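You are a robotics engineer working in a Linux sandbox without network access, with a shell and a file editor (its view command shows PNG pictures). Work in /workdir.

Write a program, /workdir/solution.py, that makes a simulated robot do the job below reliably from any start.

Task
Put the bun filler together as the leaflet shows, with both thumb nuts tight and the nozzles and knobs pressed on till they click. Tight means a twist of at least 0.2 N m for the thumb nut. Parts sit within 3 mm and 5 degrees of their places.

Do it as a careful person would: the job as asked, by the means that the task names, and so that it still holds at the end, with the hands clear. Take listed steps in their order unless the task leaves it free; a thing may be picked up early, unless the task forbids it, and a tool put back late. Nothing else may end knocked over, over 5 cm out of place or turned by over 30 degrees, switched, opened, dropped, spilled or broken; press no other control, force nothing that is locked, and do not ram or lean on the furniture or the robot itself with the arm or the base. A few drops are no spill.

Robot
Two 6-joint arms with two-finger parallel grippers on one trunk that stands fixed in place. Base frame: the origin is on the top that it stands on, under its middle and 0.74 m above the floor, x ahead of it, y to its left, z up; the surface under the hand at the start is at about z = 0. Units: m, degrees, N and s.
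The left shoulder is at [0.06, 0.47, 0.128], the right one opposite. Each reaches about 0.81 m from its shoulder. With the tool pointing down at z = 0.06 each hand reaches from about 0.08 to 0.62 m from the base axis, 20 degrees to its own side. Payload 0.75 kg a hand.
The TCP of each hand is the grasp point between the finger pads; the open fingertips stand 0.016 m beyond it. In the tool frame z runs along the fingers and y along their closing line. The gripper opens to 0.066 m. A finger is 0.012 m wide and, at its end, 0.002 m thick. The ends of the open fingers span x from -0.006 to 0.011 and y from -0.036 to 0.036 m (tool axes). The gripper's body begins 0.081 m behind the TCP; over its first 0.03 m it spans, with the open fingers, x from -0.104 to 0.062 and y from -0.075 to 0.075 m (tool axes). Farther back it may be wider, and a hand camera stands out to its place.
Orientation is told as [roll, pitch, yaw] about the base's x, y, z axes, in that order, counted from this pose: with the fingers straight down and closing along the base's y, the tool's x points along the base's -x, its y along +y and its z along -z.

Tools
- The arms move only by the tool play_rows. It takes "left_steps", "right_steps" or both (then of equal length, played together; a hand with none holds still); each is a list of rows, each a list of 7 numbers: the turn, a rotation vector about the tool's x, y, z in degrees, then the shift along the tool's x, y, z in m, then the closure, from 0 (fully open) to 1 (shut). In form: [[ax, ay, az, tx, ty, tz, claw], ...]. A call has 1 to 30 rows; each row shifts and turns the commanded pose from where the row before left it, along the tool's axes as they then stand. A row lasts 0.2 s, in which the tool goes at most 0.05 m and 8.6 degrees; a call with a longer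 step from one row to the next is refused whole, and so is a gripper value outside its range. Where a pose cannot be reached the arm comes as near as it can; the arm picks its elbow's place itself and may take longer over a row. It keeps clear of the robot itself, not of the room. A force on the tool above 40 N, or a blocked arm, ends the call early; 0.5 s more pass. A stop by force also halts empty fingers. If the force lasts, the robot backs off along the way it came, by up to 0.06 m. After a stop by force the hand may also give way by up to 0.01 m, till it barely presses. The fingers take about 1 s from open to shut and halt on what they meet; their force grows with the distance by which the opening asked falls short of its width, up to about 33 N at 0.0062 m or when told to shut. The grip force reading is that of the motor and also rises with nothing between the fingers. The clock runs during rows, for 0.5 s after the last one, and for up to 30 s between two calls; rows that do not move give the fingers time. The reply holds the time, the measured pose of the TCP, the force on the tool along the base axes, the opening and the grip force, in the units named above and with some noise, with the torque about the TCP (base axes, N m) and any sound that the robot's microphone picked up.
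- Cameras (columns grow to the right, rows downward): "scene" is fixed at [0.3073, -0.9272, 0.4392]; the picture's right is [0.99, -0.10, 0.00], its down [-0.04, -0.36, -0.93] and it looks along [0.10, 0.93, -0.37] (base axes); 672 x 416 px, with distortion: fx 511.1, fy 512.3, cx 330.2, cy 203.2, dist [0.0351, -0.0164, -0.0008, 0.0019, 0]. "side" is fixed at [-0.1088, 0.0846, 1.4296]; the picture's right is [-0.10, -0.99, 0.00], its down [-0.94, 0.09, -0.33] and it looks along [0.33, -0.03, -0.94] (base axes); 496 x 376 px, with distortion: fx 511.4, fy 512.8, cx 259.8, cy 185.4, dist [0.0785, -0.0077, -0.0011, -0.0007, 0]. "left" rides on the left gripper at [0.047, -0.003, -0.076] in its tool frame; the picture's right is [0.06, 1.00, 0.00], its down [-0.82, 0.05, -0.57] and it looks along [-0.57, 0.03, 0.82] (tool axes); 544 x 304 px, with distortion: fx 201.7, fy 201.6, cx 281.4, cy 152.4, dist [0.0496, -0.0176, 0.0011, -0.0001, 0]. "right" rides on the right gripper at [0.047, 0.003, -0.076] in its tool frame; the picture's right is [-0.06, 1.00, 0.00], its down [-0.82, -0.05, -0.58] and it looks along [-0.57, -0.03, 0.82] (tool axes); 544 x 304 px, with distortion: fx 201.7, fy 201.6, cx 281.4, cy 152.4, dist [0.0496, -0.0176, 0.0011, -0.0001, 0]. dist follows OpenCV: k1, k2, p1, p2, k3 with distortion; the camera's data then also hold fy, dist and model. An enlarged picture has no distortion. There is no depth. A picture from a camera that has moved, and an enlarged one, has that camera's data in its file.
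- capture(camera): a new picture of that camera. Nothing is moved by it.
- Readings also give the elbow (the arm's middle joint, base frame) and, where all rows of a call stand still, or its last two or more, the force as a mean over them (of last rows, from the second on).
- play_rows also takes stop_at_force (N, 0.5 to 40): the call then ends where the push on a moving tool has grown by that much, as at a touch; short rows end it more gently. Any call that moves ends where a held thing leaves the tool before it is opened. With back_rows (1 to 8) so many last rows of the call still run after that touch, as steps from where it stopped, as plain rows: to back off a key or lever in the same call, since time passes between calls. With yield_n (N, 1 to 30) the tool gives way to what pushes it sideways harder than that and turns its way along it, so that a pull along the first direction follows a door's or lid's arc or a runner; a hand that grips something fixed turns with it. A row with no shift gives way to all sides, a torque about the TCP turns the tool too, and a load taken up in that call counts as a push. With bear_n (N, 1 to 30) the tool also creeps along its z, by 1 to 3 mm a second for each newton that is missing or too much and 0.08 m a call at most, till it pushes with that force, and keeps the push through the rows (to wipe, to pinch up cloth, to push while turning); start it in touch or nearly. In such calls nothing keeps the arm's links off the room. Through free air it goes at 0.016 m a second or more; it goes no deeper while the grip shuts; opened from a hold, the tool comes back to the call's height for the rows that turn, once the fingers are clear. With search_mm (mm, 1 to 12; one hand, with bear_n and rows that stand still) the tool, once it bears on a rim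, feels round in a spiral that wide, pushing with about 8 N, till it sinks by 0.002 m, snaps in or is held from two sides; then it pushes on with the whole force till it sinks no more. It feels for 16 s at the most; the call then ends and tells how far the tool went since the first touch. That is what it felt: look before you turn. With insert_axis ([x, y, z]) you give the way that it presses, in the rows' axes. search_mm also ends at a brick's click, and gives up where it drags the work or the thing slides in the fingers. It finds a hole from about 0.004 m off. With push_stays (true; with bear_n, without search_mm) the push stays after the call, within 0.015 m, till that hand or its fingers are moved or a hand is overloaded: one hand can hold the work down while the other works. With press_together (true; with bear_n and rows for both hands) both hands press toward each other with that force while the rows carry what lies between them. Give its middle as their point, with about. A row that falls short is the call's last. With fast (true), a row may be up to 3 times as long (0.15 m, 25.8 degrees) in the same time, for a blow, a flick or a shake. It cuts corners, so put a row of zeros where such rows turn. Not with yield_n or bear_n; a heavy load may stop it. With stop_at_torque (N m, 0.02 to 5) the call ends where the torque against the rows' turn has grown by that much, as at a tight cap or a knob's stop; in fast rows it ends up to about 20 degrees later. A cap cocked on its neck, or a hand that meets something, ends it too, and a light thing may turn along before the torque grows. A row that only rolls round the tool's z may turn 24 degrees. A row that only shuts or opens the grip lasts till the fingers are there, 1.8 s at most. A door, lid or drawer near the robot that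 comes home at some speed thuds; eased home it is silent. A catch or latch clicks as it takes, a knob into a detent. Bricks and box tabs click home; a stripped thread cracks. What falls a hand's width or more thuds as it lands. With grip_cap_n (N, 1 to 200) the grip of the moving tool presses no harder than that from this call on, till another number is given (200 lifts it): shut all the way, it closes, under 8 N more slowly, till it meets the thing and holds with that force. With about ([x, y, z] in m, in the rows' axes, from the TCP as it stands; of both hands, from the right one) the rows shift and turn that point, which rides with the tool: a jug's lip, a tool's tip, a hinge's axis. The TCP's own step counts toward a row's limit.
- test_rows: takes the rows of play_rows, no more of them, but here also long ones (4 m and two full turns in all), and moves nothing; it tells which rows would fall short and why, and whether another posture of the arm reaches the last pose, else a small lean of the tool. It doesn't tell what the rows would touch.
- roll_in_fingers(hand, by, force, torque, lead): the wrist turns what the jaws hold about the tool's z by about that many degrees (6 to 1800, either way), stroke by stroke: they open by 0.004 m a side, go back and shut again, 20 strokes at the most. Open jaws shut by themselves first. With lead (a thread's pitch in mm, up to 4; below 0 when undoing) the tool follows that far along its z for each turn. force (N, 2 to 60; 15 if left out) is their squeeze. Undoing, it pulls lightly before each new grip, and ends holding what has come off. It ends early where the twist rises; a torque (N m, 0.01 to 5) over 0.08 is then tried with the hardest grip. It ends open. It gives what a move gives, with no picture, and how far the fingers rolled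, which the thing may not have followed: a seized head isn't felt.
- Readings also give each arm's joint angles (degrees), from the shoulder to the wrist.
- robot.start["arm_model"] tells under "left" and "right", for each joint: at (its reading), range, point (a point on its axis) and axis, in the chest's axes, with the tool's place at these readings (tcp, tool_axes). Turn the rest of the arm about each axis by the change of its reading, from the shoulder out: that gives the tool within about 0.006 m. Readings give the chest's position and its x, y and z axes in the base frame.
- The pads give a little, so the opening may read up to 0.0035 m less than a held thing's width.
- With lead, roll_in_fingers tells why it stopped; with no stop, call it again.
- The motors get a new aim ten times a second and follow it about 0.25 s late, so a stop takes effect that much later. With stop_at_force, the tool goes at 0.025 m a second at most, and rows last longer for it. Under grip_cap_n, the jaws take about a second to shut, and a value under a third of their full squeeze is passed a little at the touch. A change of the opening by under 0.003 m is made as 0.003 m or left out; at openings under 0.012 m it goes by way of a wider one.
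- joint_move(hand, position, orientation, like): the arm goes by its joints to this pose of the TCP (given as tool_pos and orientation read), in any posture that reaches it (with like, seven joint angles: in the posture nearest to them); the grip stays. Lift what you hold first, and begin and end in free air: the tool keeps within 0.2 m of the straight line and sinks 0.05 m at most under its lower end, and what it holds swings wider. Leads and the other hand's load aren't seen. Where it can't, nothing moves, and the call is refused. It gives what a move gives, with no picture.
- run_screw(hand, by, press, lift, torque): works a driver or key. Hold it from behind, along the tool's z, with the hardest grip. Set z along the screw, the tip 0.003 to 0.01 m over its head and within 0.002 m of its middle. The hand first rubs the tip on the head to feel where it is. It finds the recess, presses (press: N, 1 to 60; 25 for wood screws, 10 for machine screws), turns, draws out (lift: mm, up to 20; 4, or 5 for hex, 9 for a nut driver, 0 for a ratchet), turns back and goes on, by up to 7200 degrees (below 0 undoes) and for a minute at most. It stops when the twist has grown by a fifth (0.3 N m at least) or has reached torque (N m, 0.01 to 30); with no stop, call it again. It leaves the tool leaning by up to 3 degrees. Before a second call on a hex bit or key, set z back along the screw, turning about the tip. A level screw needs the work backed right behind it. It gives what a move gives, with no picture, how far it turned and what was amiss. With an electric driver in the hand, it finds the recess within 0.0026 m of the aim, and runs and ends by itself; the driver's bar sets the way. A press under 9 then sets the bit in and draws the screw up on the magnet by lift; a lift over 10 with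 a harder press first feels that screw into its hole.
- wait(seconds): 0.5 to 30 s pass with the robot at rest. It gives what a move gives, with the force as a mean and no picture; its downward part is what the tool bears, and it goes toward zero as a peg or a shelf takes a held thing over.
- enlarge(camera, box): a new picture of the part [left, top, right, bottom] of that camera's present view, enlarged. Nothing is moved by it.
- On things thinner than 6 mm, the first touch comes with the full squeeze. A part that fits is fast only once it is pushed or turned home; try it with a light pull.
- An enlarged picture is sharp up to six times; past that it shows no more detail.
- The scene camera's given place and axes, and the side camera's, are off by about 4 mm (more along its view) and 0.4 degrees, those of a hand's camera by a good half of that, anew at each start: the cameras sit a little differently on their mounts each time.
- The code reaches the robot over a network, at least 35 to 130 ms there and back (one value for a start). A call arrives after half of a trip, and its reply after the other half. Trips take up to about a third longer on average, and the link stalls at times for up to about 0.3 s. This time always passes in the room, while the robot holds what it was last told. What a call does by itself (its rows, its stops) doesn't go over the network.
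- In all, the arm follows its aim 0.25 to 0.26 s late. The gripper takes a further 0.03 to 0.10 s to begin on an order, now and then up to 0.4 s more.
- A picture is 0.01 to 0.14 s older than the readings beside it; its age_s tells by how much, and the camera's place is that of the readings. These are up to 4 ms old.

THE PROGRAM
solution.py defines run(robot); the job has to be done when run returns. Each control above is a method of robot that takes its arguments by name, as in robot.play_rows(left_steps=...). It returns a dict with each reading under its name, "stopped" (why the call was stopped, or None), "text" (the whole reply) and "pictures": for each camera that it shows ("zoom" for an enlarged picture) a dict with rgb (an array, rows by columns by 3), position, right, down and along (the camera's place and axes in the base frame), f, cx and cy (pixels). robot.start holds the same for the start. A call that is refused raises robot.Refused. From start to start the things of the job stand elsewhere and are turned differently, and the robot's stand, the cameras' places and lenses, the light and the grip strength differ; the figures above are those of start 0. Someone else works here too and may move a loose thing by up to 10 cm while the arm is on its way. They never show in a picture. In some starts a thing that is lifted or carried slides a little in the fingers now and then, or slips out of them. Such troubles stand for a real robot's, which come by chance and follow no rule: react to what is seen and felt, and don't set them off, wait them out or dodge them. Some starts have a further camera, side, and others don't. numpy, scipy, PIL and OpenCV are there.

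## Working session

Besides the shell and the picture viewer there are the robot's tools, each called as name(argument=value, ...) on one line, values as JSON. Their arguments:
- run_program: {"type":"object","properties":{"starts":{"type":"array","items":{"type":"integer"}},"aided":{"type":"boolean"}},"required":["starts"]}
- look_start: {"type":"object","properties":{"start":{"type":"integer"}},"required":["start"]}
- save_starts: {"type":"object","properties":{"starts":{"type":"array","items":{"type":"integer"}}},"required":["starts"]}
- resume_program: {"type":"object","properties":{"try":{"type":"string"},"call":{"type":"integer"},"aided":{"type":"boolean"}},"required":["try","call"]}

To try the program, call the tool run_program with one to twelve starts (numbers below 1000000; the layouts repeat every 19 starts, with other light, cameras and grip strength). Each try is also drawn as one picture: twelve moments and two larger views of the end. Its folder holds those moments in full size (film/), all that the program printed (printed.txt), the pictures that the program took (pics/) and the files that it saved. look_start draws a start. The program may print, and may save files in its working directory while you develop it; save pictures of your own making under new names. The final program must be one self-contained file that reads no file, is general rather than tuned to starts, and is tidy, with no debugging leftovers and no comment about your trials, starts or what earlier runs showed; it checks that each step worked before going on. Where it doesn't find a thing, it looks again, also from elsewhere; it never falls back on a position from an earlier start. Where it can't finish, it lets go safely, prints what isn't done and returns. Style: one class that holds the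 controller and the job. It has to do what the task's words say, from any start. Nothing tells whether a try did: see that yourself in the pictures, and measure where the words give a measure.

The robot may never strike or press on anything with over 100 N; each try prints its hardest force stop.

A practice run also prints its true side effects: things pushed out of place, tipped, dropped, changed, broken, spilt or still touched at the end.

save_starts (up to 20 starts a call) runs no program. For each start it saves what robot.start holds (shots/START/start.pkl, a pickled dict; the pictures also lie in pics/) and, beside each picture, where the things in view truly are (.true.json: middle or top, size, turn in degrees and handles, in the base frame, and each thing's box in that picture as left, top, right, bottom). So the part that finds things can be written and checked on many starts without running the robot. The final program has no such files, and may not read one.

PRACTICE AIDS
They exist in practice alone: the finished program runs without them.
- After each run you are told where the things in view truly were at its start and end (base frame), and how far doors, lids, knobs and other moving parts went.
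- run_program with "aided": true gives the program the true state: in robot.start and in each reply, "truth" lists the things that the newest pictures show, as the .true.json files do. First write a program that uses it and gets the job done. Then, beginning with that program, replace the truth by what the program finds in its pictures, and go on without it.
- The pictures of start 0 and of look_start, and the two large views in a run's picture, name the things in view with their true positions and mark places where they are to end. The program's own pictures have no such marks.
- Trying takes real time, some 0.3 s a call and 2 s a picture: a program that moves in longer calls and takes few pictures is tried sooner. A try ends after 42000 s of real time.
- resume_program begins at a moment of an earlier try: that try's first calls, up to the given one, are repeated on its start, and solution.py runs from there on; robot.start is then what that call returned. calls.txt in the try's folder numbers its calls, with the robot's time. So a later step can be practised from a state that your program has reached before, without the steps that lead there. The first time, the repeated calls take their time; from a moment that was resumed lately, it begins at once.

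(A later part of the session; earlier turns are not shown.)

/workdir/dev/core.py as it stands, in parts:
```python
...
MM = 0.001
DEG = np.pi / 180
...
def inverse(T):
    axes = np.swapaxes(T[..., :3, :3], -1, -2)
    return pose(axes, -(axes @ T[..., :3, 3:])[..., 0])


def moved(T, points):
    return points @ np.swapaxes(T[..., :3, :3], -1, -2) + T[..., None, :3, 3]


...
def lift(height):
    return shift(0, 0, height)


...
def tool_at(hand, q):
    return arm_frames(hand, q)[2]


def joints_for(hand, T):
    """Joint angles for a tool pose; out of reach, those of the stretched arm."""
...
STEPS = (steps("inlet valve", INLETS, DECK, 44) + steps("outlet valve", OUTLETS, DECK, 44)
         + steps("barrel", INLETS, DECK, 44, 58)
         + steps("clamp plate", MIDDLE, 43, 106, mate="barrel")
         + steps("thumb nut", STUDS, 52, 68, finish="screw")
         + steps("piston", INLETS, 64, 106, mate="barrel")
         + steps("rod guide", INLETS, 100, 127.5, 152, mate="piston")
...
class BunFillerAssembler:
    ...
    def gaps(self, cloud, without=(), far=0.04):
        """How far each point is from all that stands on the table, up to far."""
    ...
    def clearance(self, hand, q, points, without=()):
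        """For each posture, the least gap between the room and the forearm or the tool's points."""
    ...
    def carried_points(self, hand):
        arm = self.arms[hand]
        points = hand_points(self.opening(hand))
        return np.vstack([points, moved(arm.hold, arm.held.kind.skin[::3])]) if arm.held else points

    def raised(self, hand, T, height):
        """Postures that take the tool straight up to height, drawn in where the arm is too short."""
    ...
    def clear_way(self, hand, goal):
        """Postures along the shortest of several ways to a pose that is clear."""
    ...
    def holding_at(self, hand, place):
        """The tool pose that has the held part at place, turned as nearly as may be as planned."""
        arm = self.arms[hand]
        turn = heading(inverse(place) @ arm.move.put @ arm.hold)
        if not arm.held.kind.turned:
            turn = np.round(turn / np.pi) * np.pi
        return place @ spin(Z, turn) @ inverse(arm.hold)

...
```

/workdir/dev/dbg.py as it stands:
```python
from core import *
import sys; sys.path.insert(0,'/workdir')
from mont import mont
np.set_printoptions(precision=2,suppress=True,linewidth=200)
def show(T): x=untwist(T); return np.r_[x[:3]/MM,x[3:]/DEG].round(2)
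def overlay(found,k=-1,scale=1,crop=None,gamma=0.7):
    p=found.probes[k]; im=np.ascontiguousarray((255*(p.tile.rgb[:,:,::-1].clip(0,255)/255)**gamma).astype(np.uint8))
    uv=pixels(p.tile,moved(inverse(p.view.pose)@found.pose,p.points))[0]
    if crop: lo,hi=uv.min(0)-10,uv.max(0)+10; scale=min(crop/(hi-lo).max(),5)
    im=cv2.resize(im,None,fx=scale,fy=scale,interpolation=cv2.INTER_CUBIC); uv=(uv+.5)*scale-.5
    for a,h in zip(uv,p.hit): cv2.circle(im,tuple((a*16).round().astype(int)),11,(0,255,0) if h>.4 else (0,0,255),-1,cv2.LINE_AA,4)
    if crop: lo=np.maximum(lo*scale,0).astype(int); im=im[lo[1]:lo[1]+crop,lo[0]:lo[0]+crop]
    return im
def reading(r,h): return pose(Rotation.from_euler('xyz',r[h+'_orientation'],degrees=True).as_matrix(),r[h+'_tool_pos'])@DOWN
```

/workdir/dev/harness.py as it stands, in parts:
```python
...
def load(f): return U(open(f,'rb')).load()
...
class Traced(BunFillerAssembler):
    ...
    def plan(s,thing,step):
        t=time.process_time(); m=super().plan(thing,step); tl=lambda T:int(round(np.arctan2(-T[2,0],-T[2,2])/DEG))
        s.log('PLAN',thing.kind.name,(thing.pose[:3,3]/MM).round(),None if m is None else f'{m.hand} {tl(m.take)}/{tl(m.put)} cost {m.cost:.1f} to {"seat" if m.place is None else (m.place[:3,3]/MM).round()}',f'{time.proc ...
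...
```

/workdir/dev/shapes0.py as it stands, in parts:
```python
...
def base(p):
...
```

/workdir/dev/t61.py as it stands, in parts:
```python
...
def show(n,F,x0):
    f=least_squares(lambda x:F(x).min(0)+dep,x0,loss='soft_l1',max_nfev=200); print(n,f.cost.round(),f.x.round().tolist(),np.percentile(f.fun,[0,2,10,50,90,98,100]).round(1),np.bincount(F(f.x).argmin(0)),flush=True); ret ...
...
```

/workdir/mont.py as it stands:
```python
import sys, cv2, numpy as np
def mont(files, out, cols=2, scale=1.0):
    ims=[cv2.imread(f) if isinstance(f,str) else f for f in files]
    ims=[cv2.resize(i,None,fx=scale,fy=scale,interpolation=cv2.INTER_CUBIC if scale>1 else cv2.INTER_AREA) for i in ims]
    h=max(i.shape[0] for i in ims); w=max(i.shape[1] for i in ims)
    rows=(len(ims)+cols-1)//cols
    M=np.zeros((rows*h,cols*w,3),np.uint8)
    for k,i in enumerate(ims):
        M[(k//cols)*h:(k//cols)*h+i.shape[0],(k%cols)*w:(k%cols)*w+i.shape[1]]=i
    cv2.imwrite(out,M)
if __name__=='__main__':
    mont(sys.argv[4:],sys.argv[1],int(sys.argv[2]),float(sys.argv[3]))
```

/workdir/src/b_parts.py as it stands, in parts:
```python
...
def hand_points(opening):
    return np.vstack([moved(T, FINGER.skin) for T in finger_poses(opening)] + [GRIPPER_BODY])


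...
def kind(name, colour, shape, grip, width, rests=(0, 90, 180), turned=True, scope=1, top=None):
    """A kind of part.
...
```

```bash
cd /workdir && ./sm 054 395 | cut -c1-700; echo; ./sm 054 382 | cut -c1-400; echo; ./sm 054 387 | cut -c1-900
```

```text
[68 109s] base [400.94 -27.51 0. -0. -0. -90.05] leaflet [552.53 -87.7 0. 0. 0. 1.9]
 250s] MISSING []
250s 0 inlet: <right 5/5 3.9> press(16,False) =[-0. -0.1 1.4 -0.2 -0.2 -0.]  
295s 1 inlet: <right 0/0 3.7> press(16,False) =[-0.2 -0.2 1.2 0.2 -0.6 -0.]  
330s 2 outlet: press(16,False) =[-0.2 -0. 1.1 0.4 0.1 0.]  
362s 3 outlet: press(16,False) =[0.2 0.1 -0.1 0.3 -0.6 -0.]  
398s 4 barrel: <0s> press(6,False) =[-0.9 -0.4 -2.2 0.3 0.9 0.]  
429s 5 barrel: <right 5/5 2.0> press(6,False) =[-0.7 0.2 -1.3 0.7 1.2 0.]  
489s 6 clamp: <0s> <right 5/5 2.6> press(6,False) =[-0. -0. 0.5 -0.5 0.4 -0.]  
556s 7 thumb: <right 20/20 4.0> =[0.1 -0.1 8.7 -0.2 -1. 0.]   strokesright72tilt-9,-3/e48 screwed(True,41) =[0.1 -0. 0.9 0.1 -0.9 0.]  
807s 8 thumb: <right 0/0 2.1> =[0.1 0.6 9.4 -0.4 0.3 0.]   strokesright120tilt-2,2/e86 screwed(True,28) =[0.5 0.6 0.4 -0.5 -0.3 0.]  
992s 9 piston: <right 15/15 3.4> press(16,False) =[-0.4 0.5 -1.2 0.8 0.8 -0.]  
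1074s 10 piston: <right 5/5 2.5> press(16,False) =[-0.2 0. 1.4 -0.7 -0.8 -0.]  
1128s 11 rod: <right 15/15 4.0> stuck4.8] press(16,False) =[0.1 -0. 0. -1. 0.2 0.]  
1176s 12 rod: <right 5/5 3.2> press(16,False) =[-0.3 -0.3 -0.4 0.3 0.5 0.]  
1216s 13 push: <0s> <right 10/10 2.6> press(6,False) =[0. 0.6 0.8 1.8 0.3 -0.5]  
1280s 14 knob: <right 20/20 8.1> *snap* press(28,True) =[-0.4 -0.3 -1. 1.2 1. -0.]  
1313s 15 knob: <right 20/20 8.0> STOP[the force on the tool passed its limit a] *pop* !!Setback: the right arm has met something on its way STOP[the force on the tool passed its limit a] !!Setback: the right arm has met something on its way STOP[the force on the tool passed its limit a] !!Setback: the right arm has met something on its way STOP[the force on the tool passed its limit a] !!Setback: the right arm has met something on its way STOP[the force on the tool passed its limit a] !!Setback: the right arm has met something on its way STOP[the force on the tool passed its limit a] !!Setback: the right arm has met something on its way STOP[the force on the tool passed its limit a] !!Setbac
1363s 15 knob: <right 5/5 3.3> *snap* press(28,True) =[0. -0.2 0.6 0.3 0. 0.]  
1395s 16 nozzle: <0s> <right 5/5 2.1> *pop* ~ ~ stuck9.1] ~ stuck8.8] stuck7.] ~ stuck9.5] ~ stuck9.] ~ stuck8.9] ~ stuck9.3] ~ stuck9.] ~ stuck8.3] ~ stuck7.9] ~ stuck9.3] ~ stuck9.] !!Setback: the nozzle does not go in
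1604s 16 nozzle: <right 5/5 2.6> ~ ~ stuck9.6] ~ stuck10.4] ~ stuck10.4] ~ stuck9.7] ~ stuck9.6] ~ stuck9.4] ~ stuck8.9] ~ stuck9.9] ~ stuck9.1] ~ stuck10.3] ~ stuck9.2] ~ stuck10.8] !!Setback: the nozzle does not go in
1787s 16 nozzle: <right 15/15 3.3> *snap* press(28,True) =[-0.4 1.5 -1.8 2.5 1.8 0.]  
1826s 17 nozzle: <0s> <right 5/5 2.1> ~ ~ *snap* press(28,True) =[-0.2 -0.4 0.7 -0.8 -0.8 0.]  
1930s 18 lid: <left 10/10 2.6> press(16,False) =[1.6 -0.4 -3.5 1.2 -0.4 -0.]  
[1455 1965s] DONE 19

[69 102s] base [445.45 -83.64 0. 0. 0. 84.82] leaflet [550.39 -81.48 0. 0. 0. 0.09]
 227s] MISSING []
227s 0 inlet: <right 5/5 4.6> press(16,False) =[0.4 0.4 0.4 -0.2 0.6 -0.]  
270s 1 inlet: <left 15/15 5.5> press(16,False) =[-0.4 0.2 0.1 -0.2 -0.9 0.]  
308s 2 outlet: <right 15/15 5.4> press(16,False) =[0. 0.1 -1.6 0. -0.5 0.]  
345s 3 outlet: <right 25/25 8.2> press(16,False) =[-0. 0. 1. 1.6 -1. 0.]  
381s 4 barrel: <right 15/15 2.8> press(6,False) =[-0.4 -0.6 -1.8 -0.4 -0.2 0.]  
408s 5 barrel: <left 20/20 3.9> ~ press(6,False) =[-0.1 0.1 -1.2 -0.1 0.1 0.]  
446s 6 clamp: <0s> <right 20/20 4.6> press(6,False) =[-0.2 -0.3 -0.4 -0.3 -0.4 0.1]  
507s 7 thumb: <right 10/10 5.9> STOP[the held thing left the tool; the comman] !!Setback: the thumb nut is not between the fingers
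524s 7 thumb: 668s] MISSING ['thumb nut'] =[0.3 0. 8. 1. -0.6 0.]   strokesright48tilt-3,-3/e60 screwed(True,54) =[-0.1 0.1 0.8 0.1 -0.2 0.]  
960s 8 thumb: 1083s] MISSING ['thumb nut'] !!Setback: no thumb nut is to be seen
1084s 8 thumb: 1212s] MISSING ['thumb nut'] !!Setback: no thumb nut is to be seen
1217s 8 thumb: 1350s] MISSING ['thumb nut'] !!Setback: no thumb nut is to be seen
1351s 8 thumb: 1496s] MISSING ['thumb nut'] !!Setback: no thumb nut is to be seen
1498s 8 thumb: 1626s] MISSING ['thumb nut'] !!Setback: no thumb nut is to be seen
1632s 8 thumb: 1758s] MISSING ['thumb nut'] !!Setback: no thumb nut is to be seen
1760s 8 thumb: 1892s] MISSING ['thumb nut'] !!Setback: no thumb nut is to be seen
1894s 8 thumb: 2042s] MISSING ['thumb nut'] !!Setback: no thumb nut is to be seen
2049s 8 thumb: 2188s] MISSING ['thumb nut'] !!Setback: no thumb nut is to be seen
2190s 8 thumb: 2337s] MISSING ['thumb nut'] !!Setback: no thumb nut is to be seen
2339s 8 thumb: STOP[the force on the tool passed its limit a] !!Setback: the left arm has met something on its way
2480s 8 thumb: 2611s] MISSING ['thumb nut'] !!Setback: no thumb nut is to be seen
2613s 8 thumb: 2744s] MISSING ['thumb nut'] !!Setback: no thumb nut is to be seen
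2746s 8 thumb: 2858s] MISSING ['thumb nut'] !!Setback: no thumb nut is to be seen
[1699 2858s] FAILED 8

[72 123s] base [360.86 -7.17 0. 0. 0. -87.01] leaflet [549.64 -29.77 0. 0. 0. -2.08]
 244s] MISSING []
244s 0 inlet: <left 15/15 6.1> press(16,False) =[-0.2 -0. 1. 0.3 0. 0.]  
289s 1 inlet: <0s> !!Setback: the inlet valve is not where it was
302s 1 inlet: 320s] MISSING [] <right 5/5 3.9> press(16,False) =[-0. -0.2 0.2 -0.8 -0.3 0.]  
389s 2 outlet: <left 10/10 4.7> press(16,False) =[-0. -0.3 1.6 -0.4 1.4 0.]  
425s 3 outlet: <0s> <right 0/0 3.7> press(16,False) =[0.1 0.2 -0.6 -0. 0.2 0.]  
484s 4 barrel: <left 20/20 4.1> press(6,False) =[-0.2 -0.9 -1.1 -0.6 0.8 0.]  
512s 5 barrel: <0s> <right 5/5 2.0> press(6,False) =[-0.6 -0. -1. 0.4 0.8 0.]  
576s 6 clamp: <0s> <right 5/5 2.5> press(6,False) =[-0.3 0.4 -0.6 -0.2 0. -0.1]  
641s 7 thumb: <right 15/15 3.6> =[0.1 -0.3 8.8 -0.3 -1.2 0.]   strokesright72tilt-9,-3/e52 screwed(True,38) =[-0.1 -0.5 0.7 -0.2 -1. -0.]  
875s 8 thumb: <right 15/15 3.9> =[0.1 0.3 10.2 -0. 0.1 0.]   strokesright120tilt-2,2/e89 screwed(True,30) =[0.1 -0.3 0. -1.5 -0. -0.]  
1070s 9 piston: <right 10/10 3.2> stuck3.6] press(16,False) =[0.3 -0.2 1.1 -0.4 -0.2 0.]  
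1171s 10 piston: <right 5/5 2.4> press(16,False) =[-0.6 -0.2 0.3 -0.1 -0. -0.]  
1245s 11 rod: <right 10/10 3.9> press(16,False) =[-0.1 -0.7 -1.3 -0.4 0.5 0.]  
1284s 12 rod: <right 5/5 3.1> press(16,False) =[0.5 -0.1 -0.6 0.6 0.2 0.]  
1323s 13 push: <0s> <right 10/10 2.4> press(6,False) =[0.6 0.8 1.5 -1.3 0. 0.3]  
1382s 14 knob: <right 10/10 4.3> *snap* press(28,True) =[-0.3 -0.4 -0.7 0.4 0.1 -0.]  
1417s 15 knob: <right 5/5 3.1> *snap* press(28,True) =[-0.2 -0.7 -0.1 -0.1 0.7 0.]  
1453s 16 nozzle: <1s> *snap* press(28,True) =[-0.6 0.1 0.4 0.3 1.7 -0.]  
1516s 17 nozzle: <0s> <right 5/5 2.0> *snap* press(28,True) =[-0.1 0. -0.1 0. 0. -0.]  
1604s 18 lid: <left 5/5 2.2> stuck7.4] stuck6.1] stuck3.5] stuck6.1] stuck6.8] stuck7.5] stuck7.4] stuck7.6] stuck7.5] stuck7.7] stuck7.8] stuck7.8] !!Setback: the lid does not go in
1804s 18 lid: stuck8.] stuck7.3] stuck7.] stuck7.5] stuck7.2] stuck7.3] stuck7.7] stuck7.2] stuck8.4] stuck6.4] stuck8.3] stuck8.7] !!Setback: the lid does not go in
1988s 18 lid: <left 5/5 2.6> !!Setback: the filler's base is not where it was[1423 2004s] PRINT Setback: the filler's base is not where it was

2018s 18 lid: <left 0/0 2.4> press(16,False) =[0.3 0.6 -2.3 -0. -0.4 -0.]  
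[1548 2198s] DONE 19
```

View /workdir/runs/054_start395/film.png

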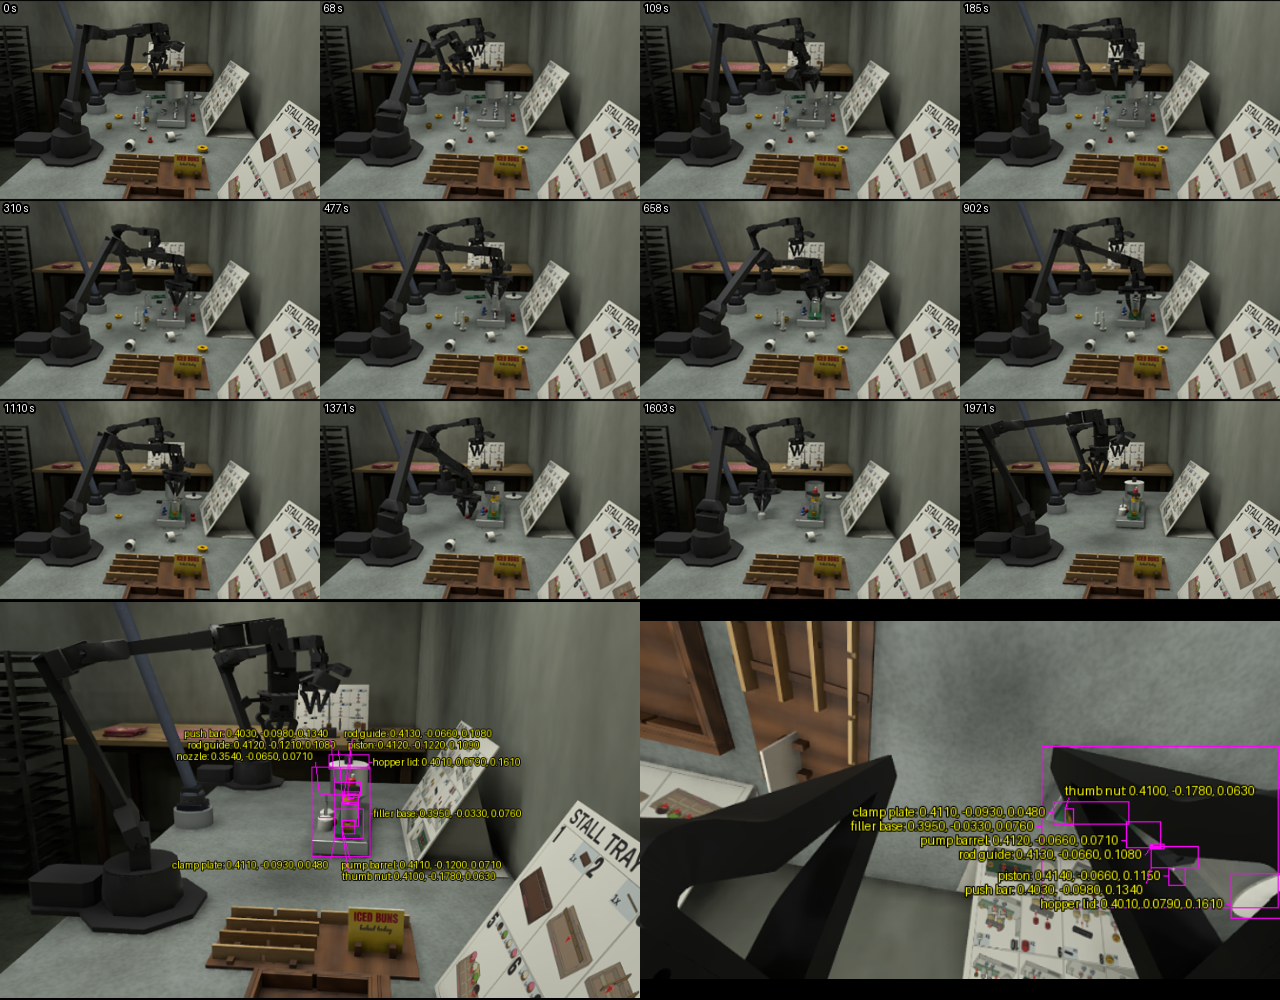

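```bash
cd /workdir && ./lg 054 395 | awk '{t=$2; sub(/s\]/,"",t); if (t+0>=1278 && t+0<=1400) print}' | cut -c1-210
```

```text
[909 1280s] measure_filler seek q0.61 e1739 [0. 0.4 -0.5 0.4 0.1 -0.1]
[909 1280s] placement fit q0.80 e308 [-0.1 0.6 0.6 1.8 0.3 -0.5]
[909 1280s] placement seek q0.81 e312 [0.1 0.7 -3. 2.8 0.1 -0.5]
[909 1280s] PLACED push bar [0. 0.6 0.8 1.8 0.3 -0.5] clicked False 
[909 1280s] checkpoint 13
[909 1280s] STEP 14 knob
[909 1280s] PLAN knob [504. -88. -0.] right 15/15 cost 8.0 to seat 1s
[909 1280s] PLAN knob [505. -20. -0.] right 20/20 cost 8.1 to seat 0s
[909 1280s] PICK knob right [504. -88. -0.] cost 7.99 slant 0.00 lean 15.00
[912 1286s] locate seek q0.73 e137 [-1.2 0.4 1.7 0.3 0. 0.]
[913 1288s] settle True 1 [0.7 -1.7 -0.2]
[914 1288s] locate seek q0.68 e136 [0.4 -0.1 -0.2 0.3 0.2 0.]
[915 1290s] settle True 1 [0.7 -0.2 -0.2]
[918 1292s] measure_hold fit q0.61 e91 [-0.6 0.7 -0.5 0.5 0.2 0.]
[918 1292s] measure_hold seek q0.61 e91 [-0.6 0.8 -0.6 0.5 0.1 0.]
[918 1292s] hold [2. 0.2 11.7] axis [-14.4 0.1] w 19.80
[918 1292s] checkpoint pre14
[921 1297s] measure_hold fit q0.70 e182 [-0. -0.1 -0. -0.3 0.1 0.]
[921 1297s] measure_hold seek q0.69 e180 [-0.1 -0.1 -0. -0.3 0.1 0.]
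[921 1297s] hold [2. 0.2 11.7] axis [-14.6 -0.1] w 19.80
[921 1297s] measure_filler seek q0.60 e859 [0.8 0.5 0.3 0.4 -0.2 0.2]
[921 1297s] measure_seat fit q0.89 e52 [0. -0.1 -0. 0.1 0. 0.]
[923 1300s] settle True 2 [0.5 -0.2 0.1]
[924 1302s] SINK True [0.4 0.1 4.8] F [6.7, 6.8, 3.6]
[927 1305s] TEXT ['heard: snap'] ['heard']
[928 1306s] PRESS 28 True 6:-1.6,-1.4,1.5/11 9:-1.7,-1.7,1.2/9 12:-1.6,-1.7,0.2/17 0:-1.2,-1.4,0.1/10
[934 1313s] measure_filler seek q0.59 e829 [0.2 0.5 -0.4 0.2 -0.1 -0.]
[934 1313s] placement fit q0.72 e276 [1.2 -1.2 0.8 1.2 1. -0.]
[934 1313s] placement seek q0.75 e276 [1.6 -1.4 -2.7 1.4 1. 0.]
[934 1313s] PLACED knob [-0.4 -0.3 -1. 1.2 1. -0.] clicked True 
[934 1313s] checkpoint 14
[934 1313s] STEP 15 knob
[934 1313s] PLAN knob [505. -20. -0.] right 20/20 cost 8.0 to seat 1s
[934 1313s] PICK knob right [505. -20. -0.] cost 7.96 slant 0.00 lean 20.00
[937 1318s] locate seek q0.75 e136 [-2. 0.2 1.3 0.3 -0. 0.]
[938 1320s] settle True 1 [1.2 -0.2 -0.]
[939 1320s] locate seek q0.62 e137 [-0.3 0.1 -0.2 0.4 -0.1 0.]
[940 1322s] settle True 1 [1.1 0.2 1.3]
[943 1324s] measure_hold fit q0.63 e87 [0.3 0.9 -0.7 0. -0.2 0.]
[943 1324s] measure_hold seek q0.65 e87 [0.4 1. -0.8 -0. -0.2 0.]
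[943 1324s] hold [1.4 0.2 10.6] axis [-19.6 0.1] w 20.00
[943 1324s] checkpoint pre15
[944 1326s] STOP stopped in row 5 (right hand): the force on the tool passed its limit at 40 N (the readings are from after the
[944 1326s] TEXT ['heard: pop'] ['heard']
[944 1326s] PRINT Setback: the right arm has met something on its way
[947 1330s] STOP stopped in row 3 (right hand): the force on the tool passed its limit at 40 N (the readings are from after the
[947 1330s] PRINT Setback: the right arm has met something on its way
[949 1332s] STOP stopped in row 4 (right hand): the force on the tool passed its limit at 40 N (the readings are from after the
[949 1332s] PRINT Setback: the right arm has met something on its way
[952 1336s] STOP stopped in row 2 (right hand): the force on the tool passed its limit at 40 N (the readings are from after the
[952 1336s] PRINT Setback: the right arm has met something on its way
[954 1338s] STOP stopped in row 5 (right hand): the force on the tool passed its limit at 40 N (the readings are from after the
[954 1338s] PRINT Setback: the right arm has met something on its way
[956 1340s] STOP stopped in row 3 (right hand): the force on the tool passed its limit at 40 N (the readings are from after the
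[956 1340s] PRINT Setback: the right arm has met something on its way
[958 1342s] STOP stopped in row 4 (right hand): the force on the tool passed its limit at 40 N (the readings are from after the
[958 1342s] PRINT Setback: the right arm has met something on its way
[960 1344s] STOP stopped in row 4 (right hand): the force on the tool passed its limit at 40 N (the readings are from after the
[960 1344s] PRINT Setback: the right arm has met something on its way
[962 1346s] STOP stopped in row 3 (right hand): the force on the tool passed its limit at 40 N (the readings are from after the
[962 1346s] PRINT Setback: the right arm has met something on its way
[965 1350s] STOP stopped in row 3 (right hand): the force on the tool passed its limit at 40 N (the readings are from after the
[965 1350s] PRINT Setback: the right arm has met something on its way
[967 1352s] STOP stopped in row 4 (right hand): the force on the tool passed its limit at 40 N (the readings are from after the
[967 1352s] PRINT Setback: the right arm has met something on its way
[971 1358s] measure_hold fit q0.67 e87 [-0.1 -0.1 0.2 0.2 -0.1 -0.]
[971 1358s] measure_hold seek q0.67 e87 [-0.1 -0.2 0.2 0.2 -0.1 -0.]
[971 1358s] hold [1.5 0.2 10.4] axis [-19.3 0.2] w 20.00
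[974 1363s] ASIDE [280. -75. 0.]
[974 1363s] STEP 15 knob
[974 1363s] PLAN knob [279. -75. 8.] right 5/5 cost 3.3 to seat 0s
[974 1363s] PICK knob right [279. -75. 8.] cost 3.27 slant 0.00 lean 5.00
[977 1367s] locate seek q0.78 e136 [0.6 1.3 -6.4 0.3 -0.2 -0.]
[979 1370s] settle True 2 [-0.6 -1.5 0.6]
[980 1370s] locate seek q0.80 e136 [0.1 0.1 -0.6 0.3 -0.2 -0.]
[981 1371s] settle True 1 [-0.4 -0.2 1.1]
[984 1374s] measure_hold fit q0.75 e89 [-0. 0.4 -0.7 0.4 -0.2 0.]
[984 1374s] measure_hold seek q0.75 e89 [-0. 0.4 -0.7 0.4 -0.2 0.]
[984 1374s] hold [2.9 0.2 12.5] axis [-4.2 0.] w 19.80
[984 1374s] checkpoint pre15
[987 1377s] measure_hold fit q0.65 e178 [-0. -0.1 0. -0.2 -0. -0.]
[987 1377s] measure_hold seek q0.65 e178 [-0. -0.1 0. -0.3 -0. -0.]
[987 1377s] hold [2.9 0.2 12.5] axis [-4.4 0.1] w 19.80
[987 1377s] measure_filler seek q0.34 e1606 [2.8 -1.8 0.8 0.6 -0.6 -1.1]
[987 1377s] measure_seat fit q0.40 e50 [0.2 -0.8 0. 0.7 0.2 0.]
[989 1380s] settle True 2 [0.6 -0.6 1.2]
[990 1382s] stir from [0. 0.4 7.9] F [9.9, 8.9, 6.1]
[991 1385s] SINK True [-0. -1.3 1.8] F [2.6, 3.0, 8.3]
[993 1387s] TEXT ['heard: snap'] ['heard']
[994 1388s] PRESS 28 True 6:-0.2,0.8,0.5/13 9:1.2,0.2,-0.4/14 0:1.7,0.3,-0.2/7
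[1000 1395s] measure_filler seek q0.38 e1494 [1.2 -0.1 0.1 0.6 -0.2 -0.4]
[1000 1395s] placement fit q0.73 e272 [0.2 -0.2 0.8 0.3 0. 0.]
[1000 1395s] placement seek q0.73 e272 [0.3 -0.2 -3.1 0.3 0. -0.]
[1000 1395s] PLACED knob [0. -0.2 0.6 0.3 0. 0.] clicked True 
[1000 1395s] checkpoint 15
[1000 1395s] STEP 16 nozzle
[1000 1395s] PLAN nozzle [391. -337. 18.] right 5/5 cost 19.3 to [255. -234. 18.] 0s
[1000 1395s] PLAN nozzle [263. -439. 19.] right -40/50 cost 17.5 to [205. 50. 0.] 0s
[1000 1395s] PICK nozzle right [263. -439. 19.] cost 17.53 slant 0.00 lean -40.00
```

```bash
cd /workdir && ./tx 054 395 938 974 right; ls runs/054_start395/dbg | awk -F_ '$1>=934 && $1<=1000' | tr '\n' ' '
```

```text
--- 938 right: 5 [0.5012,-0.0258,0.0382] [2.0,1.0,3.3] [-0.23,0.14,0.03] 0.0338 0.1 [43.7,50.1,0.0,48.8,5.4,63.3,-18.8]
--- 940 right: 4 [0.5008,-0.0254,0.0218] [3.1,2.5,5.4] [-0.2,0.23,-0.01] 0.0335 0.0 [43.7,50.9,0.0,50.6,5.5,60.6,-19.0]
--- 941 right: 2 [0.499,-0.0255,0.018] [-10.4,-11.4,1.0] [0.1,-0.21,-0.02] 0.02 32.8 [43.7,51.3,0.0,50.5,5.9,61.0,-19.4]
--- 942 right: 4 [0.4988,-0.0257,0.0413] [-1.8,-1.1,-9.5] [0.21,-0.45,-0.12] 0.02 32.8 [43.7,50.5,0.0,47.5,5.5,65.3,-18.9]
--- 944 right: 14 [0.4873,-0.0379,0.0528] [7.2,6.6,2.2] [-0.11,0.18,0.01] 0.02 32.9 [43.8,50.2,0.0,44.9,4.8,73.3,-17.5] !heard: pop !stopped in row 5 (right hand): the force on the tool passed its limit 
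--- 945 left: 1 [0.4874,-0.0378,0.0526] [7.0,5.9,1.4] [-0.12,0.22,-0.01] 0.02 32.9 [43.8,50.2,0.0,45.0,4.8,73.2,-17.5]
--- 946 right: 4 [0.4832,-0.0429,0.0558] [20.8,19.0,-13.1] [-0.06,-0.16,-0.21] 0.02 33.1 [43.8,49.8,0.0,44.8,4.7,75.5,-16.8]
--- 947 right: 23 [0.4813,-0.0468,0.0567] [2.2,2.3,-0.6] [-0.07,0.06,-0.01] 0.02 32.9 [43.7,49.8,0.0,44.6,4.3,76.9,-15.9] !stopped in row 3 (right hand): the force on the tool passed its limit 
--- 948 left: 1 [0.4816,-0.0463,0.0553] [6.7,6.4,1.8] [-0.22,0.12,-0.02] 0.02 32.7 [43.7,49.7,0.0,44.9,4.3,76.5,-15.9]
--- 949 right: 4 [0.4777,-0.0506,0.0569] [7.8,7.5,0.0] [-0.31,0.25,-0.06] 0.02 33.4 [43.7,49.0,0.0,46.0,4.1,77.2,-14.7] !stopped in row 4 (right hand): the force on the tool passed its limit 
--- 950 left: 1 [0.4778,-0.0506,0.0566] [7.7,7.0,-0.5] [-0.37,0.3,-0.15] 0.02 32.6 [43.8,49.0,0.0,46.0,4.1,77.2,-14.7]
--- 951 right: 4 [0.4765,-0.0552,0.0607] [22.4,21.3,-17.1] [-0.36,-0.14,-0.37] 0.02 32.9 [43.6,49.0,0.0,45.1,3.9,79.3,-13.5]
--- 952 right: 27 [0.4771,-0.0552,0.06] [9.6,8.8,-0.3] [-0.39,0.25,-0.17] 0.02 32.9 [43.6,48.9,0.0,45.3,3.8,79.0,-12.8] !stopped in row 2 (right hand): the force on the tool passed its limit 
--- 953 left: 1 [0.4771,-0.0551,0.0597] [8.6,7.6,1.1] [-0.41,0.41,-0.17] 0.02 32.4 [43.6,48.9,0.0,45.4,3.8,78.9,-12.8]
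--- 954 right: 5 [0.4761,-0.0588,0.0655] [7.5,7.4,-1.2] [-0.47,0.15,-0.16] 0.02 32.9 [43.5,49.0,0.0,44.1,3.3,81.2,-12.3] !stopped in row 5 (right hand): the force on the tool passed its limit 
--- 955 left: 1 [0.4762,-0.0589,0.0656] [-11.2,-8.6,-7.9] [-0.17,-0.29,-0.19] 0.02 33.1 [43.5,49.0,0.0,44.0,3.3,81.3,-12.3]
--- 956 right: 4 [0.4762,-0.0604,0.065] [7.8,6.9,0.6] [-0.36,0.2,-0.12] 0.02 33.1 [43.5,48.9,0.0,44.3,3.2,81.3,-11.3] !stopped in row 3 (right hand): the force on the tool passed its limit 
--- 957 left: 1 [0.4762,-0.0603,0.0648] [7.6,7.2,0.6] [-0.36,0.24,-0.11] 0.02 33.4 [43.5,48.9,0.0,44.4,3.2,81.2,-11.3]
--- 958 right: 4 [0.4756,-0.0631,0.0653] [7.2,7.4,-0.8] [-0.38,0.15,-0.15] 0.02 33.2 [43.4,48.7,0.0,44.6,3.0,81.7,-10.1] !stopped in row 4 (right hand): the force on the tool passed its limit 
--- 959 left: 1 [0.4757,-0.0629,0.0651] [6.9,6.9,-0.3] [-0.41,0.25,-0.13] 0.02 32.5 [43.4,48.7,0.0,44.6,3.0,81.6,-10.1]
--- 960 right: 4 [0.4752,-0.0655,0.0655] [7.4,8.0,-1.2] [-0.41,0.18,-0.2] 0.02 32.5 [43.3,48.6,0.0,44.8,2.9,82.2,-8.8] !stopped in row 4 (right hand): the force on the tool passed its limit 
--- 961 left: 1 [0.4753,-0.0653,0.0653] [7.6,7.3,-0.3] [-0.38,0.29,-0.12] 0.02 33.0 [43.3,48.6,0.0,44.8,2.8,82.1,-8.8]
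--- 962 right: 4 [0.475,-0.0682,0.0669] [6.7,7.3,0.1] [-0.32,0.14,-0.11] 0.02 32.9 [43.2,48.2,0.0,45.2,2.7,82.4,-7.9] !stopped in row 3 (right hand): the force on the tool passed its limit 
--- 963 left: 1 [0.475,-0.0681,0.0667] [7.7,6.1,0.5] [-0.34,0.24,-0.1] 0.02 33.4 [43.2,48.2,0.0,45.3,2.7,82.3,-7.9]
--- 964 right: 4 [0.472,-0.0736,0.074] [13.9,13.5,-18.2] [-0.32,-0.48,-0.19] 0.0198 32.7 [43.0,47.9,0.0,44.3,2.4,85.2,-7.7]
--- 965 right: 18 [0.4719,-0.0759,0.0746] [5.6,5.3,-0.4] [-0.18,0.01,-0.02] 0.02 33.0 [42.9,47.8,0.0,44.3,2.3,85.6,-6.9] !stopped in row 3 (right hand): the force on the tool passed its limit 
--- 966 left: 1 [0.4721,-0.0756,0.0744] [3.8,3.9,-0.8] [-0.31,0.14,-0.04] 0.02 33.0 [43.0,47.9,0.0,44.3,2.3,85.6,-6.9]
--- 967 right: 4 [0.4682,-0.079,0.0798] [8.4,7.4,1.9] [-0.46,0.3,-0.04] 0.02 33.1 [43.0,47.2,0.0,44.4,2.3,87.1,-6.5] !stopped in row 4 (right hand): the force on the tool passed its limit 
--- 968 left: 1 [0.4682,-0.079,0.0798] [0.8,0.8,-0.9] [-0.27,0.03,-0.02] 0.02 33.6 [43.0,47.3,0.0,44.3,2.3,87.1,-6.5]
--- 969 right: 4 [0.4621,-0.0845,0.1213] [0.7,0.7,-5.4] [0.11,-0.22,-0.03] 0.02 33.1 [42.9,43.4,0.0,43.6,2.4,90.6,-6.5]
--- 970 right: 16 [0.278,-0.0803,0.0534] [1.8,0.8,3.5] [-0.19,0.17,-0.06] 0.02 33.2 [61.3,13.7,0.0,109.3,-1.8,37.6,1.6]
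--- 972 right: 8 [0.2771,-0.0814,0.0261] [-0.7,0.1,4.7] [-0.23,0.11,-0.04] 0.02 33.0 [61.2,16.6,0.0,111.0,-1.7,33.5,1.5]
--- 973 right: 2 [0.2775,-0.0818,0.0255] [0.1,1.6,5.3] [-0.22,0.11,-0.01] 0.032 0.1 [61.0,16.7,0.0,111.1,-1.1,33.4,0.8]
--- 974 right: 5 [0.2774,-0.0829,0.0665] [-0.4,0.6,-6.9] [0.23,-0.09,-0.04] 0.032 0.1 [61.0,12.0,0.0,108.9,-1.1,39.9,0.6]
0934_measure_filler_seek.jpg 0934_placement_fit.jpg 0934_placement_seek.jpg 0937_locate_seek.jpg 0939_locate_seek.jpg 0943_measure_hold_fit.jpg 0943_measure_hold_seek.jpg 0971_measure_hold_fit.jpg 0971_measure_hold_seek.jpg 0977_locate_seek.jpg 0980_locate_seek.jpg 0984_measure_hold_fit.jpg 0984_measure_hold_seek.jpg 0987_measure_filler_seek.jpg 0987_measure_hold_fit.jpg 0987_measure_hold_seek.jpg 0987_measure_seat_fit.jpg 1000_measure_filler_seek.jpg 1000_placement_fit.jpg 1000_placement_seek.jpg 
```

```bash
cd /workdir && cat > /tmp/w.py <<'EOF'
from harness import *
class R: 
    start={}; 
d=load('/workdir/runs/054_start395/ck_pre15.pkl'); print(d['n'])
st=load('/workdir/runs/054_start395/ck_end.pkl')['st']
for m in st['moves']:
    if 1320<m['t']<1340: print(round(m['t']),m['h'],(m['q0']/DEG).round(0),(m['goal']/DEG).round(0),(m['q']/DEG).round(0),(tool_at(m['h'],m['q0'])[:3,3]/MM).round(),(tool_at(m['h'],m['goal'])[:3,3]/MM).round(),(tool_at(m['h'],m['q'])[:3,3]/MM).round(),m['ok'])
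EOF
PYTHONPATH=dev:$PYTHONPATH python /tmp/w.py
```

```text
984
1320 right [ 43.  49.  45.   6.  67. -18.] [ 44.  50.  49.   6.  62. -18.] [ 44.  50.  49.   6.  62. -18.] [505. -23.  70.] [502. -21.  41.] [503. -21.  41.] True
1322 right [ 44.  50.  49.   6.  62. -18.] [ 44.  51.  51.   6.  59. -19.] [ 44.  51.  51.   6.  59. -19.] [503. -21.  41.] [502. -21.  23.] [503. -21.  24.] True
1324 right [ 44.  51.  50.   7.  60. -19.] [ 44.  50.  48.   6.  63. -19.] [ 44.  50.  47.   6.  64. -18.] [501. -21.  20.] [501. -21.  45.] [501. -21.  44.] True
1329 right [ 44.  50.  45.   6.  72. -17.] [ 44.  48.  45.   6.  74. -17.] [ 44.  50.  45.   5.  74. -16.] [490. -33.  54.] [486. -37.  79.] [485. -38.  58.] True
1335 right [ 44.  49.  46.   5.  76. -14.] [ 44.  47.  45.   5.  79. -14.] [ 44.  49.  45.   5.  78. -13.] [480. -46.  58.] [477. -49.  83.] [479. -50.  62.] True
```

```bash
cd /workdir && cat > /tmp/w.py <<'EOF'
from harness import *
np.set_printoptions(suppress=True,linewidth=200)
def job(path):
    d=load(path); j=BunFillerAssembler.__new__(BunFillerAssembler); vars(j).update(d['st']); return j
j=job('/workdir/runs/054_start395/ck_14.pkl')
st=load('/workdir/runs/054_start395/ck_end.pkl')['st']
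m=[m for m in st['moves'] if 1323<m['t']<1325][0]
q=m['q']; hand='right'
knob=[t for t in j.things if t.kind.name=='knob' and t.state=='loose'][0]
pts=hand_points(.02)
T=tool_at(hand,q); print(T.round(2))
path=np.vstack([q,j.raised(hand,T,.26)])
print((path/DEG).round()); print((tool_at(hand,path)[:,:3,3]/MM).round())
print((j.clearance(hand,path,pts,[knob])/MM).round())
cloud=moved(tool_at(hand,path),pts); g=j.gaps(cloud,[knob]); 
for c,gg in zip(cloud,g): print((c[gg.argmin()]/MM).round(),(pts[gg.argmin()]/MM).round(),round(gg.min()/MM))
print(show(j.base), show(j.leaflet))
EOF
PYTHONPATH=dev:$PYTHONPATH python /tmp/w.py; python mont.py /tmp/m.png 2 1 runs/054_start395/dbg/0937_locate_seek.jpg runs/054_start395/dbg/0987_measure_filler_seek.jpg runs/054_start395/dbg/1000_measure_filler_seek.jpg runs/054_start395/dbg/0934_measure_filler_seek.jpg
```

```text
[[-0.47 -0.87  0.16  0.5 ]
 [-0.82  0.49  0.29 -0.02]
 [-0.33  0.   -0.94  0.04]
 [ 0.    0.    0.    1.  ]]
[[ 44.  50.  47.   6.  64. -18.]
 [ 44.  49.  45.   6.  68. -18.]
 [ 44.  46.  45.   6.  71. -18.]
 [ 44.  42.  45.   6.  75. -17.]
 [ 44.  39.  45.   6.  78. -17.]
 [ 44.  36.  45.   6.  81. -17.]
 [ 44.  32.  45.   6.  85. -16.]
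 [ 44.  29.  45.   6.  88. -16.]]
[[501. -21.  44.]
 [499. -23.  75.]
 [493. -28. 105.]
 [486. -36. 136.]
 [477. -44. 167.]
 [467. -54. 198.]
 [455. -65. 229.]
 [441. -79. 260.]]
[ 5.  9. 13. 15. 26. 36. 40. 40.]
[430. -43. 120.] [ 26.  52. -90.] 5
[428. -44. 151.] [ 26.  52. -90.] 9
[443. -50. 141.] [ 29.  33. -48.] 13
[436. -57. 172.] [ 29.  33. -48.] 15
[450. -51. 172.] [ 17.  20. -11.] 26
[457. -51. 180.] [ 8. 10. 16.] 36
[445. -63. 211.] [ 8. 10. 16.] 40
[431. -76. 242.] [ 8. 10. 16.] 40
[400.17 -26.72   0.    -0.    -0.   -90.35] [549.2  -74.92   0.     0.     0.    -0.38]
```

View /tmp/m.png

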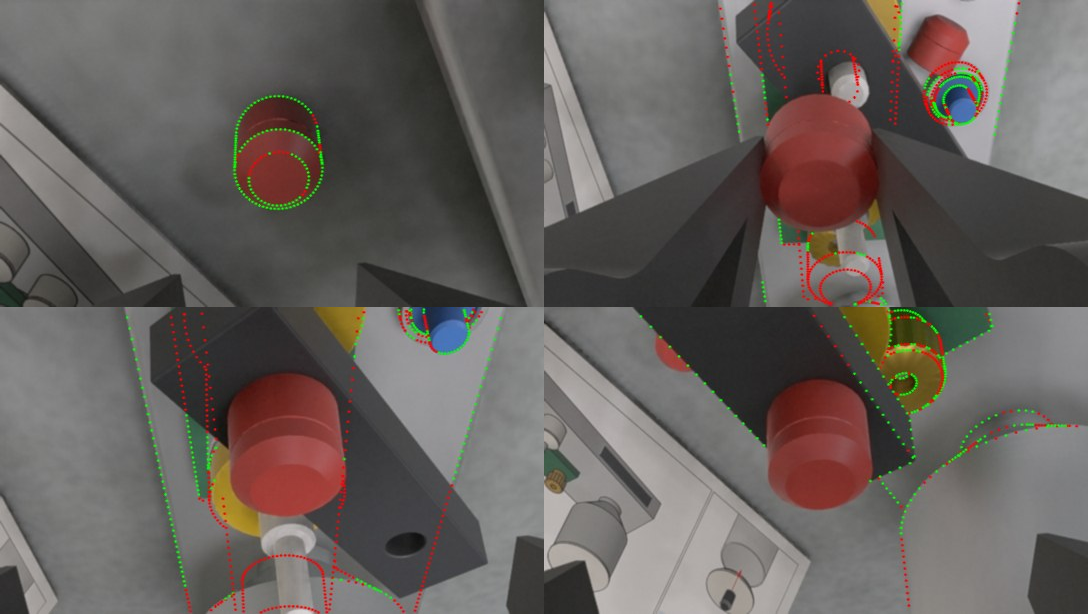

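```bash
cd /workdir && cat > /tmp/w.py <<'EOF'
from harness import *
np.set_printoptions(suppress=True,linewidth=200)
def job(path):
    d=load(path); j=BunFillerAssembler.__new__(BunFillerAssembler); vars(j).update(d['st']); return j
j=job('/workdir/runs/054_start395/ck_14.pkl')
st=load('/workdir/runs/054_start395/ck_end.pkl')['st']
m=[m for m in st['moves'] if 1323<m['t']<1325][0]
q=m['q']; hand='right'
knob=[t for t in j.things if t.kind.name=='knob' and t.state=='loose'][0]
mv=j.plan(knob,STEPS[15]); print(mv.cost,mv.hand,(joints_for(hand,mv.put)/DEG).round())
knob.state='held'; a=j.arms[hand]; a.held=knob; a.move=mv; a.hold=inverse(mv.take)@knob.pose
j.joints=lambda h:q; j.opening=lambda h:.02
goal=lift(STEPS[15].over+.022)@j.holding_at(hand,j.base@STEPS[15].seat)
p=j.clear_way(hand,goal); pts=j.carried_points(hand)
print((tool_at(hand,p)[:,:3,3]/MM).round()); print((j.clearance(hand,p,pts)/MM).round())
EOF
PYTHONPATH=dev:$PYTHONPATH python /tmp/w.py
```

```text
7.961708198331992 right [ 39.  20.  77.  16.  71. -55.]
[[ 501.  -21.   58.]
 [ 500.  -22.   71.]
 [ 498.  -24.   82.]
 [ 496.  -26.   93.]
 [ 494.  -28.  104.]
 [ 491.  -30.  115.]
 [ 489.  -33.  126.]
 [ 486.  -36.  136.]
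 [ 483.  -38.  147.]
 [ 480.  -41.  157.]
 [ 477.  -44.  168.]
 [ 474.  -47.  178.]
 [ 470.  -51.  189.]
 [ 467.  -54.  199.]
 [ 464.  -58.  200.]
 [ 461.  -62.  201.]
 [ 459.  -65.  201.]
 [ 456.  -69.  201.]
 [ 453.  -73.  201.]
 [ 450.  -77.  201.]
 [ 447.  -81.  201.]
 [ 444.  -85.  201.]
 [ 441.  -89.  201.]
 [ 437.  -93.  201.]
 [ 434.  -97.  201.]
 [ 430. -101.  201.]
 [ 427. -105.  201.]
 [ 423. -109.  201.]
 [ 419. -114.  200.]
 [ 417. -116.  196.]]
[-1.  6.  7. 10. 13. 14. 12. 15. 22. 24. 26. 30. 33. 34. 33. 31. 29. 28. 26. 26. 25. 25. 25. 26. 27. 29. 28. 28. 27. 23.]
```

```bash
cd /workdir && ./lg 054 382 | awk '{t=$2; sub(/s\]/,"",t); if (t+0>=505 && t+0<=700) print}' | cut -c1-170 | head -50; ls runs/054_start382/dbg | awk -F_ '$1>=330 && $1<=480' | tr '\n' ' '
```

```text
[337 507s] measure_filler seek q0.54 e1382 [-0.5 -0.7 -1. -0.2 0.2 0.]
[337 507s] placement fit q0.63 e490 [-0.6 0. 0.1 -0.3 -0.4 0.1]
[337 507s] placement seek q0.64 e490 [-0.6 0.1 -3.7 -0.3 -0.4 0.]
[337 507s] PLACED clamp plate [-0.2 -0.3 -0.4 -0.3 -0.4 0.1] clicked False 
[337 507s] checkpoint 6
[337 507s] STEP 7 thumb nut
[337 507s] PLAN thumb nut [296. -387. 0.] right 5/5 cost 3.0 to seat 0s
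[337 507s] PLAN thumb nut [111. 17. 2.] right 10/10 cost 5.9 to seat 1s
[337 507s] PICK thumb nut right [296. -387. 0.] cost 2.96 slant 0.00 lean 5.00
[340 514s] locate seek q0.58 e201 [-3.5 -1.8 0.3 -0. -0. 0.]
[341 516s] settle True 1 [-1. 0. -0.7]
[342 516s] locate seek q0.65 e197 [0.2 -0. 0.2 0. -0.1 -0.]
[343 517s] settle True 1 [-0.1 -0. -0.2]
[346 520s] measure_hold fit q0.57 e154 [-0.2 -0. 0.1 -0.3 1. 0.]
[346 520s] measure_hold seek q0.57 e155 [-0.3 -0.1 0.1 -0.6 1.5 0.]
[346 520s] hold [2.9 0. 11.5] axis [-6.1 0.] w 26.10
[346 520s] checkpoint pre7
[347 522s] STOP stopped in row 6 (right hand): the held thing left the tool; the commanded pose is now the measured one
[347 522s] PRINT Setback: the thumb nut is not between the fingers
[349 524s] STEP 7 thumb nut
[353 529s] SPOT right [231. -386. 303.] 6s 1 looks []
[357 538s] SPOT right [234. -389. 302.] 3s 1 looks []
[362 544s] SPOT right [105. -391. 300.] 10s 2 looks []
[365 558s] SPOT right [364. -382. 298.] 1s 0 looks []
[369 564s] SPOT left [233. 267. 298.] 0s 0 looks []
[372 568s] SPOT left [493. 396. 297.] 0s 0 looks []
[376 576s] SPOT right [367. -126. 298.] 0s 0 looks []
[381 580s] SPOT right [369. -387. 298.] 10s 2 looks []
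[385 598s] SPOT left [103. 136. 301.] 0s 0 looks []
[388 603s] SPOT left [360. 390. 301.] 0s 0 looks []
[393 610s] SPOT right [494. -387. 300.] 5s 1 looks []
[397 620s] SPOT right [239. -387. 299.] 3s 1 looks []
[401 632s] SPOT left [234. 261. 299.] 0s 0 looks []
[405 642s] SPOT right [495. -382. 300.] 0s 0 looks []
[409 650s] SPOT left [521. 392. 280.] 0s 0 looks []
[412 654s] SPOT left [363. 1. 299.] 0s 0 looks []
[416 661s] SPOT right [103. -258. 300.] 1s 0 looks []
[420 668s] SPOT left [107. 268. 299.] 0s 0 looks []
[420 668s] MISSING ['thumb nut']
[420 668s] PLAN thumb nut [111. 17. 2.] right 10/10 cost 5.9 to seat 1s
[420 668s] PICK thumb nut right [111. 17. 2.] cost 5.90 slant 0.00 lean 10.00
[424 678s] locate seek q0.60 e199 [0.7 0.5 -3.6 0. -0. -0.]
[426 680s] settle True 2 [0.7 1. -2.8]
[427 680s] locate seek q0.63 e203 [-0.4 0.2 -0.2 -0.2 -0.2 -0.]
[431 685s] settle True 4 [-0.7 0.5 0.2]
[434 688s] measure_hold fit q0.57 e166 [0.4 -0.6 0.3 -0.9 -0.8 -0.]
[434 688s] measure_hold seek q0.57 e166 [0.4 -0.6 0.3 -1. -0.9 -0.]
[434 688s] hold [4.7 0.1 12.2] axis [-11.2 -0.] w 26.50
[434 688s] checkpoint pre7
[438 697s] measure_hold fit q0.63 e331 [-0. -0. 0.1 0.3 0.5 0.]
0337_measure_filler_seek.jpg 0337_placement_fit.jpg 0337_placement_seek.jpg 0340_locate_seek.jpg 0342_locate_seek.jpg 0346_measure_hold_fit.jpg 0346_measure_hold_seek.jpg 0353_id.jpg 0353_wide.jpg 0357_id.jpg 0357_wide.jpg 0361_id.jpg 0362_id.jpg 0362_wide.jpg 0365_wide.jpg 0369_wide.jpg 0372_wide.jpg 0376_wide.jpg 0380_id.jpg 0381_id.jpg 0381_wide.jpg 0385_wide.jpg 0388_wide.jpg 0393_id.jpg 0393_wide.jpg 0397_id.jpg 0397_wide.jpg 0401_wide.jpg 0405_wide.jpg 0409_wide.jpg 0412_wide.jpg 0416_wide.jpg 0420_wide.jpg 0424_locate_seek.jpg 0427_locate_seek.jpg 0434_measure_hold_fit.jpg 0434_measure_hold_seek.jpg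 0438_measure_filler_seek.jpg 0438_measure_hold_fit.jpg 0438_measure_hold_seek.jpg 0448_measure_filler_seek.jpg 0448_placement_fit.jpg 0448_placement_seek.jpg 0451_locate_seek.jpg 0454_locate_seek.jpg 
```

```bash
cd /workdir/runs/054_start382/dbg && python /workdir/mont.py /tmp/m.png 3 0.9 0353_wide.jpg 0353_id.jpg 0357_id.jpg 0362_wide.jpg 0361_id.jpg 0362_id.jpg 0380_id.jpg 0381_id.jpg 0397_id.jpg
```

```text
(no output)
```

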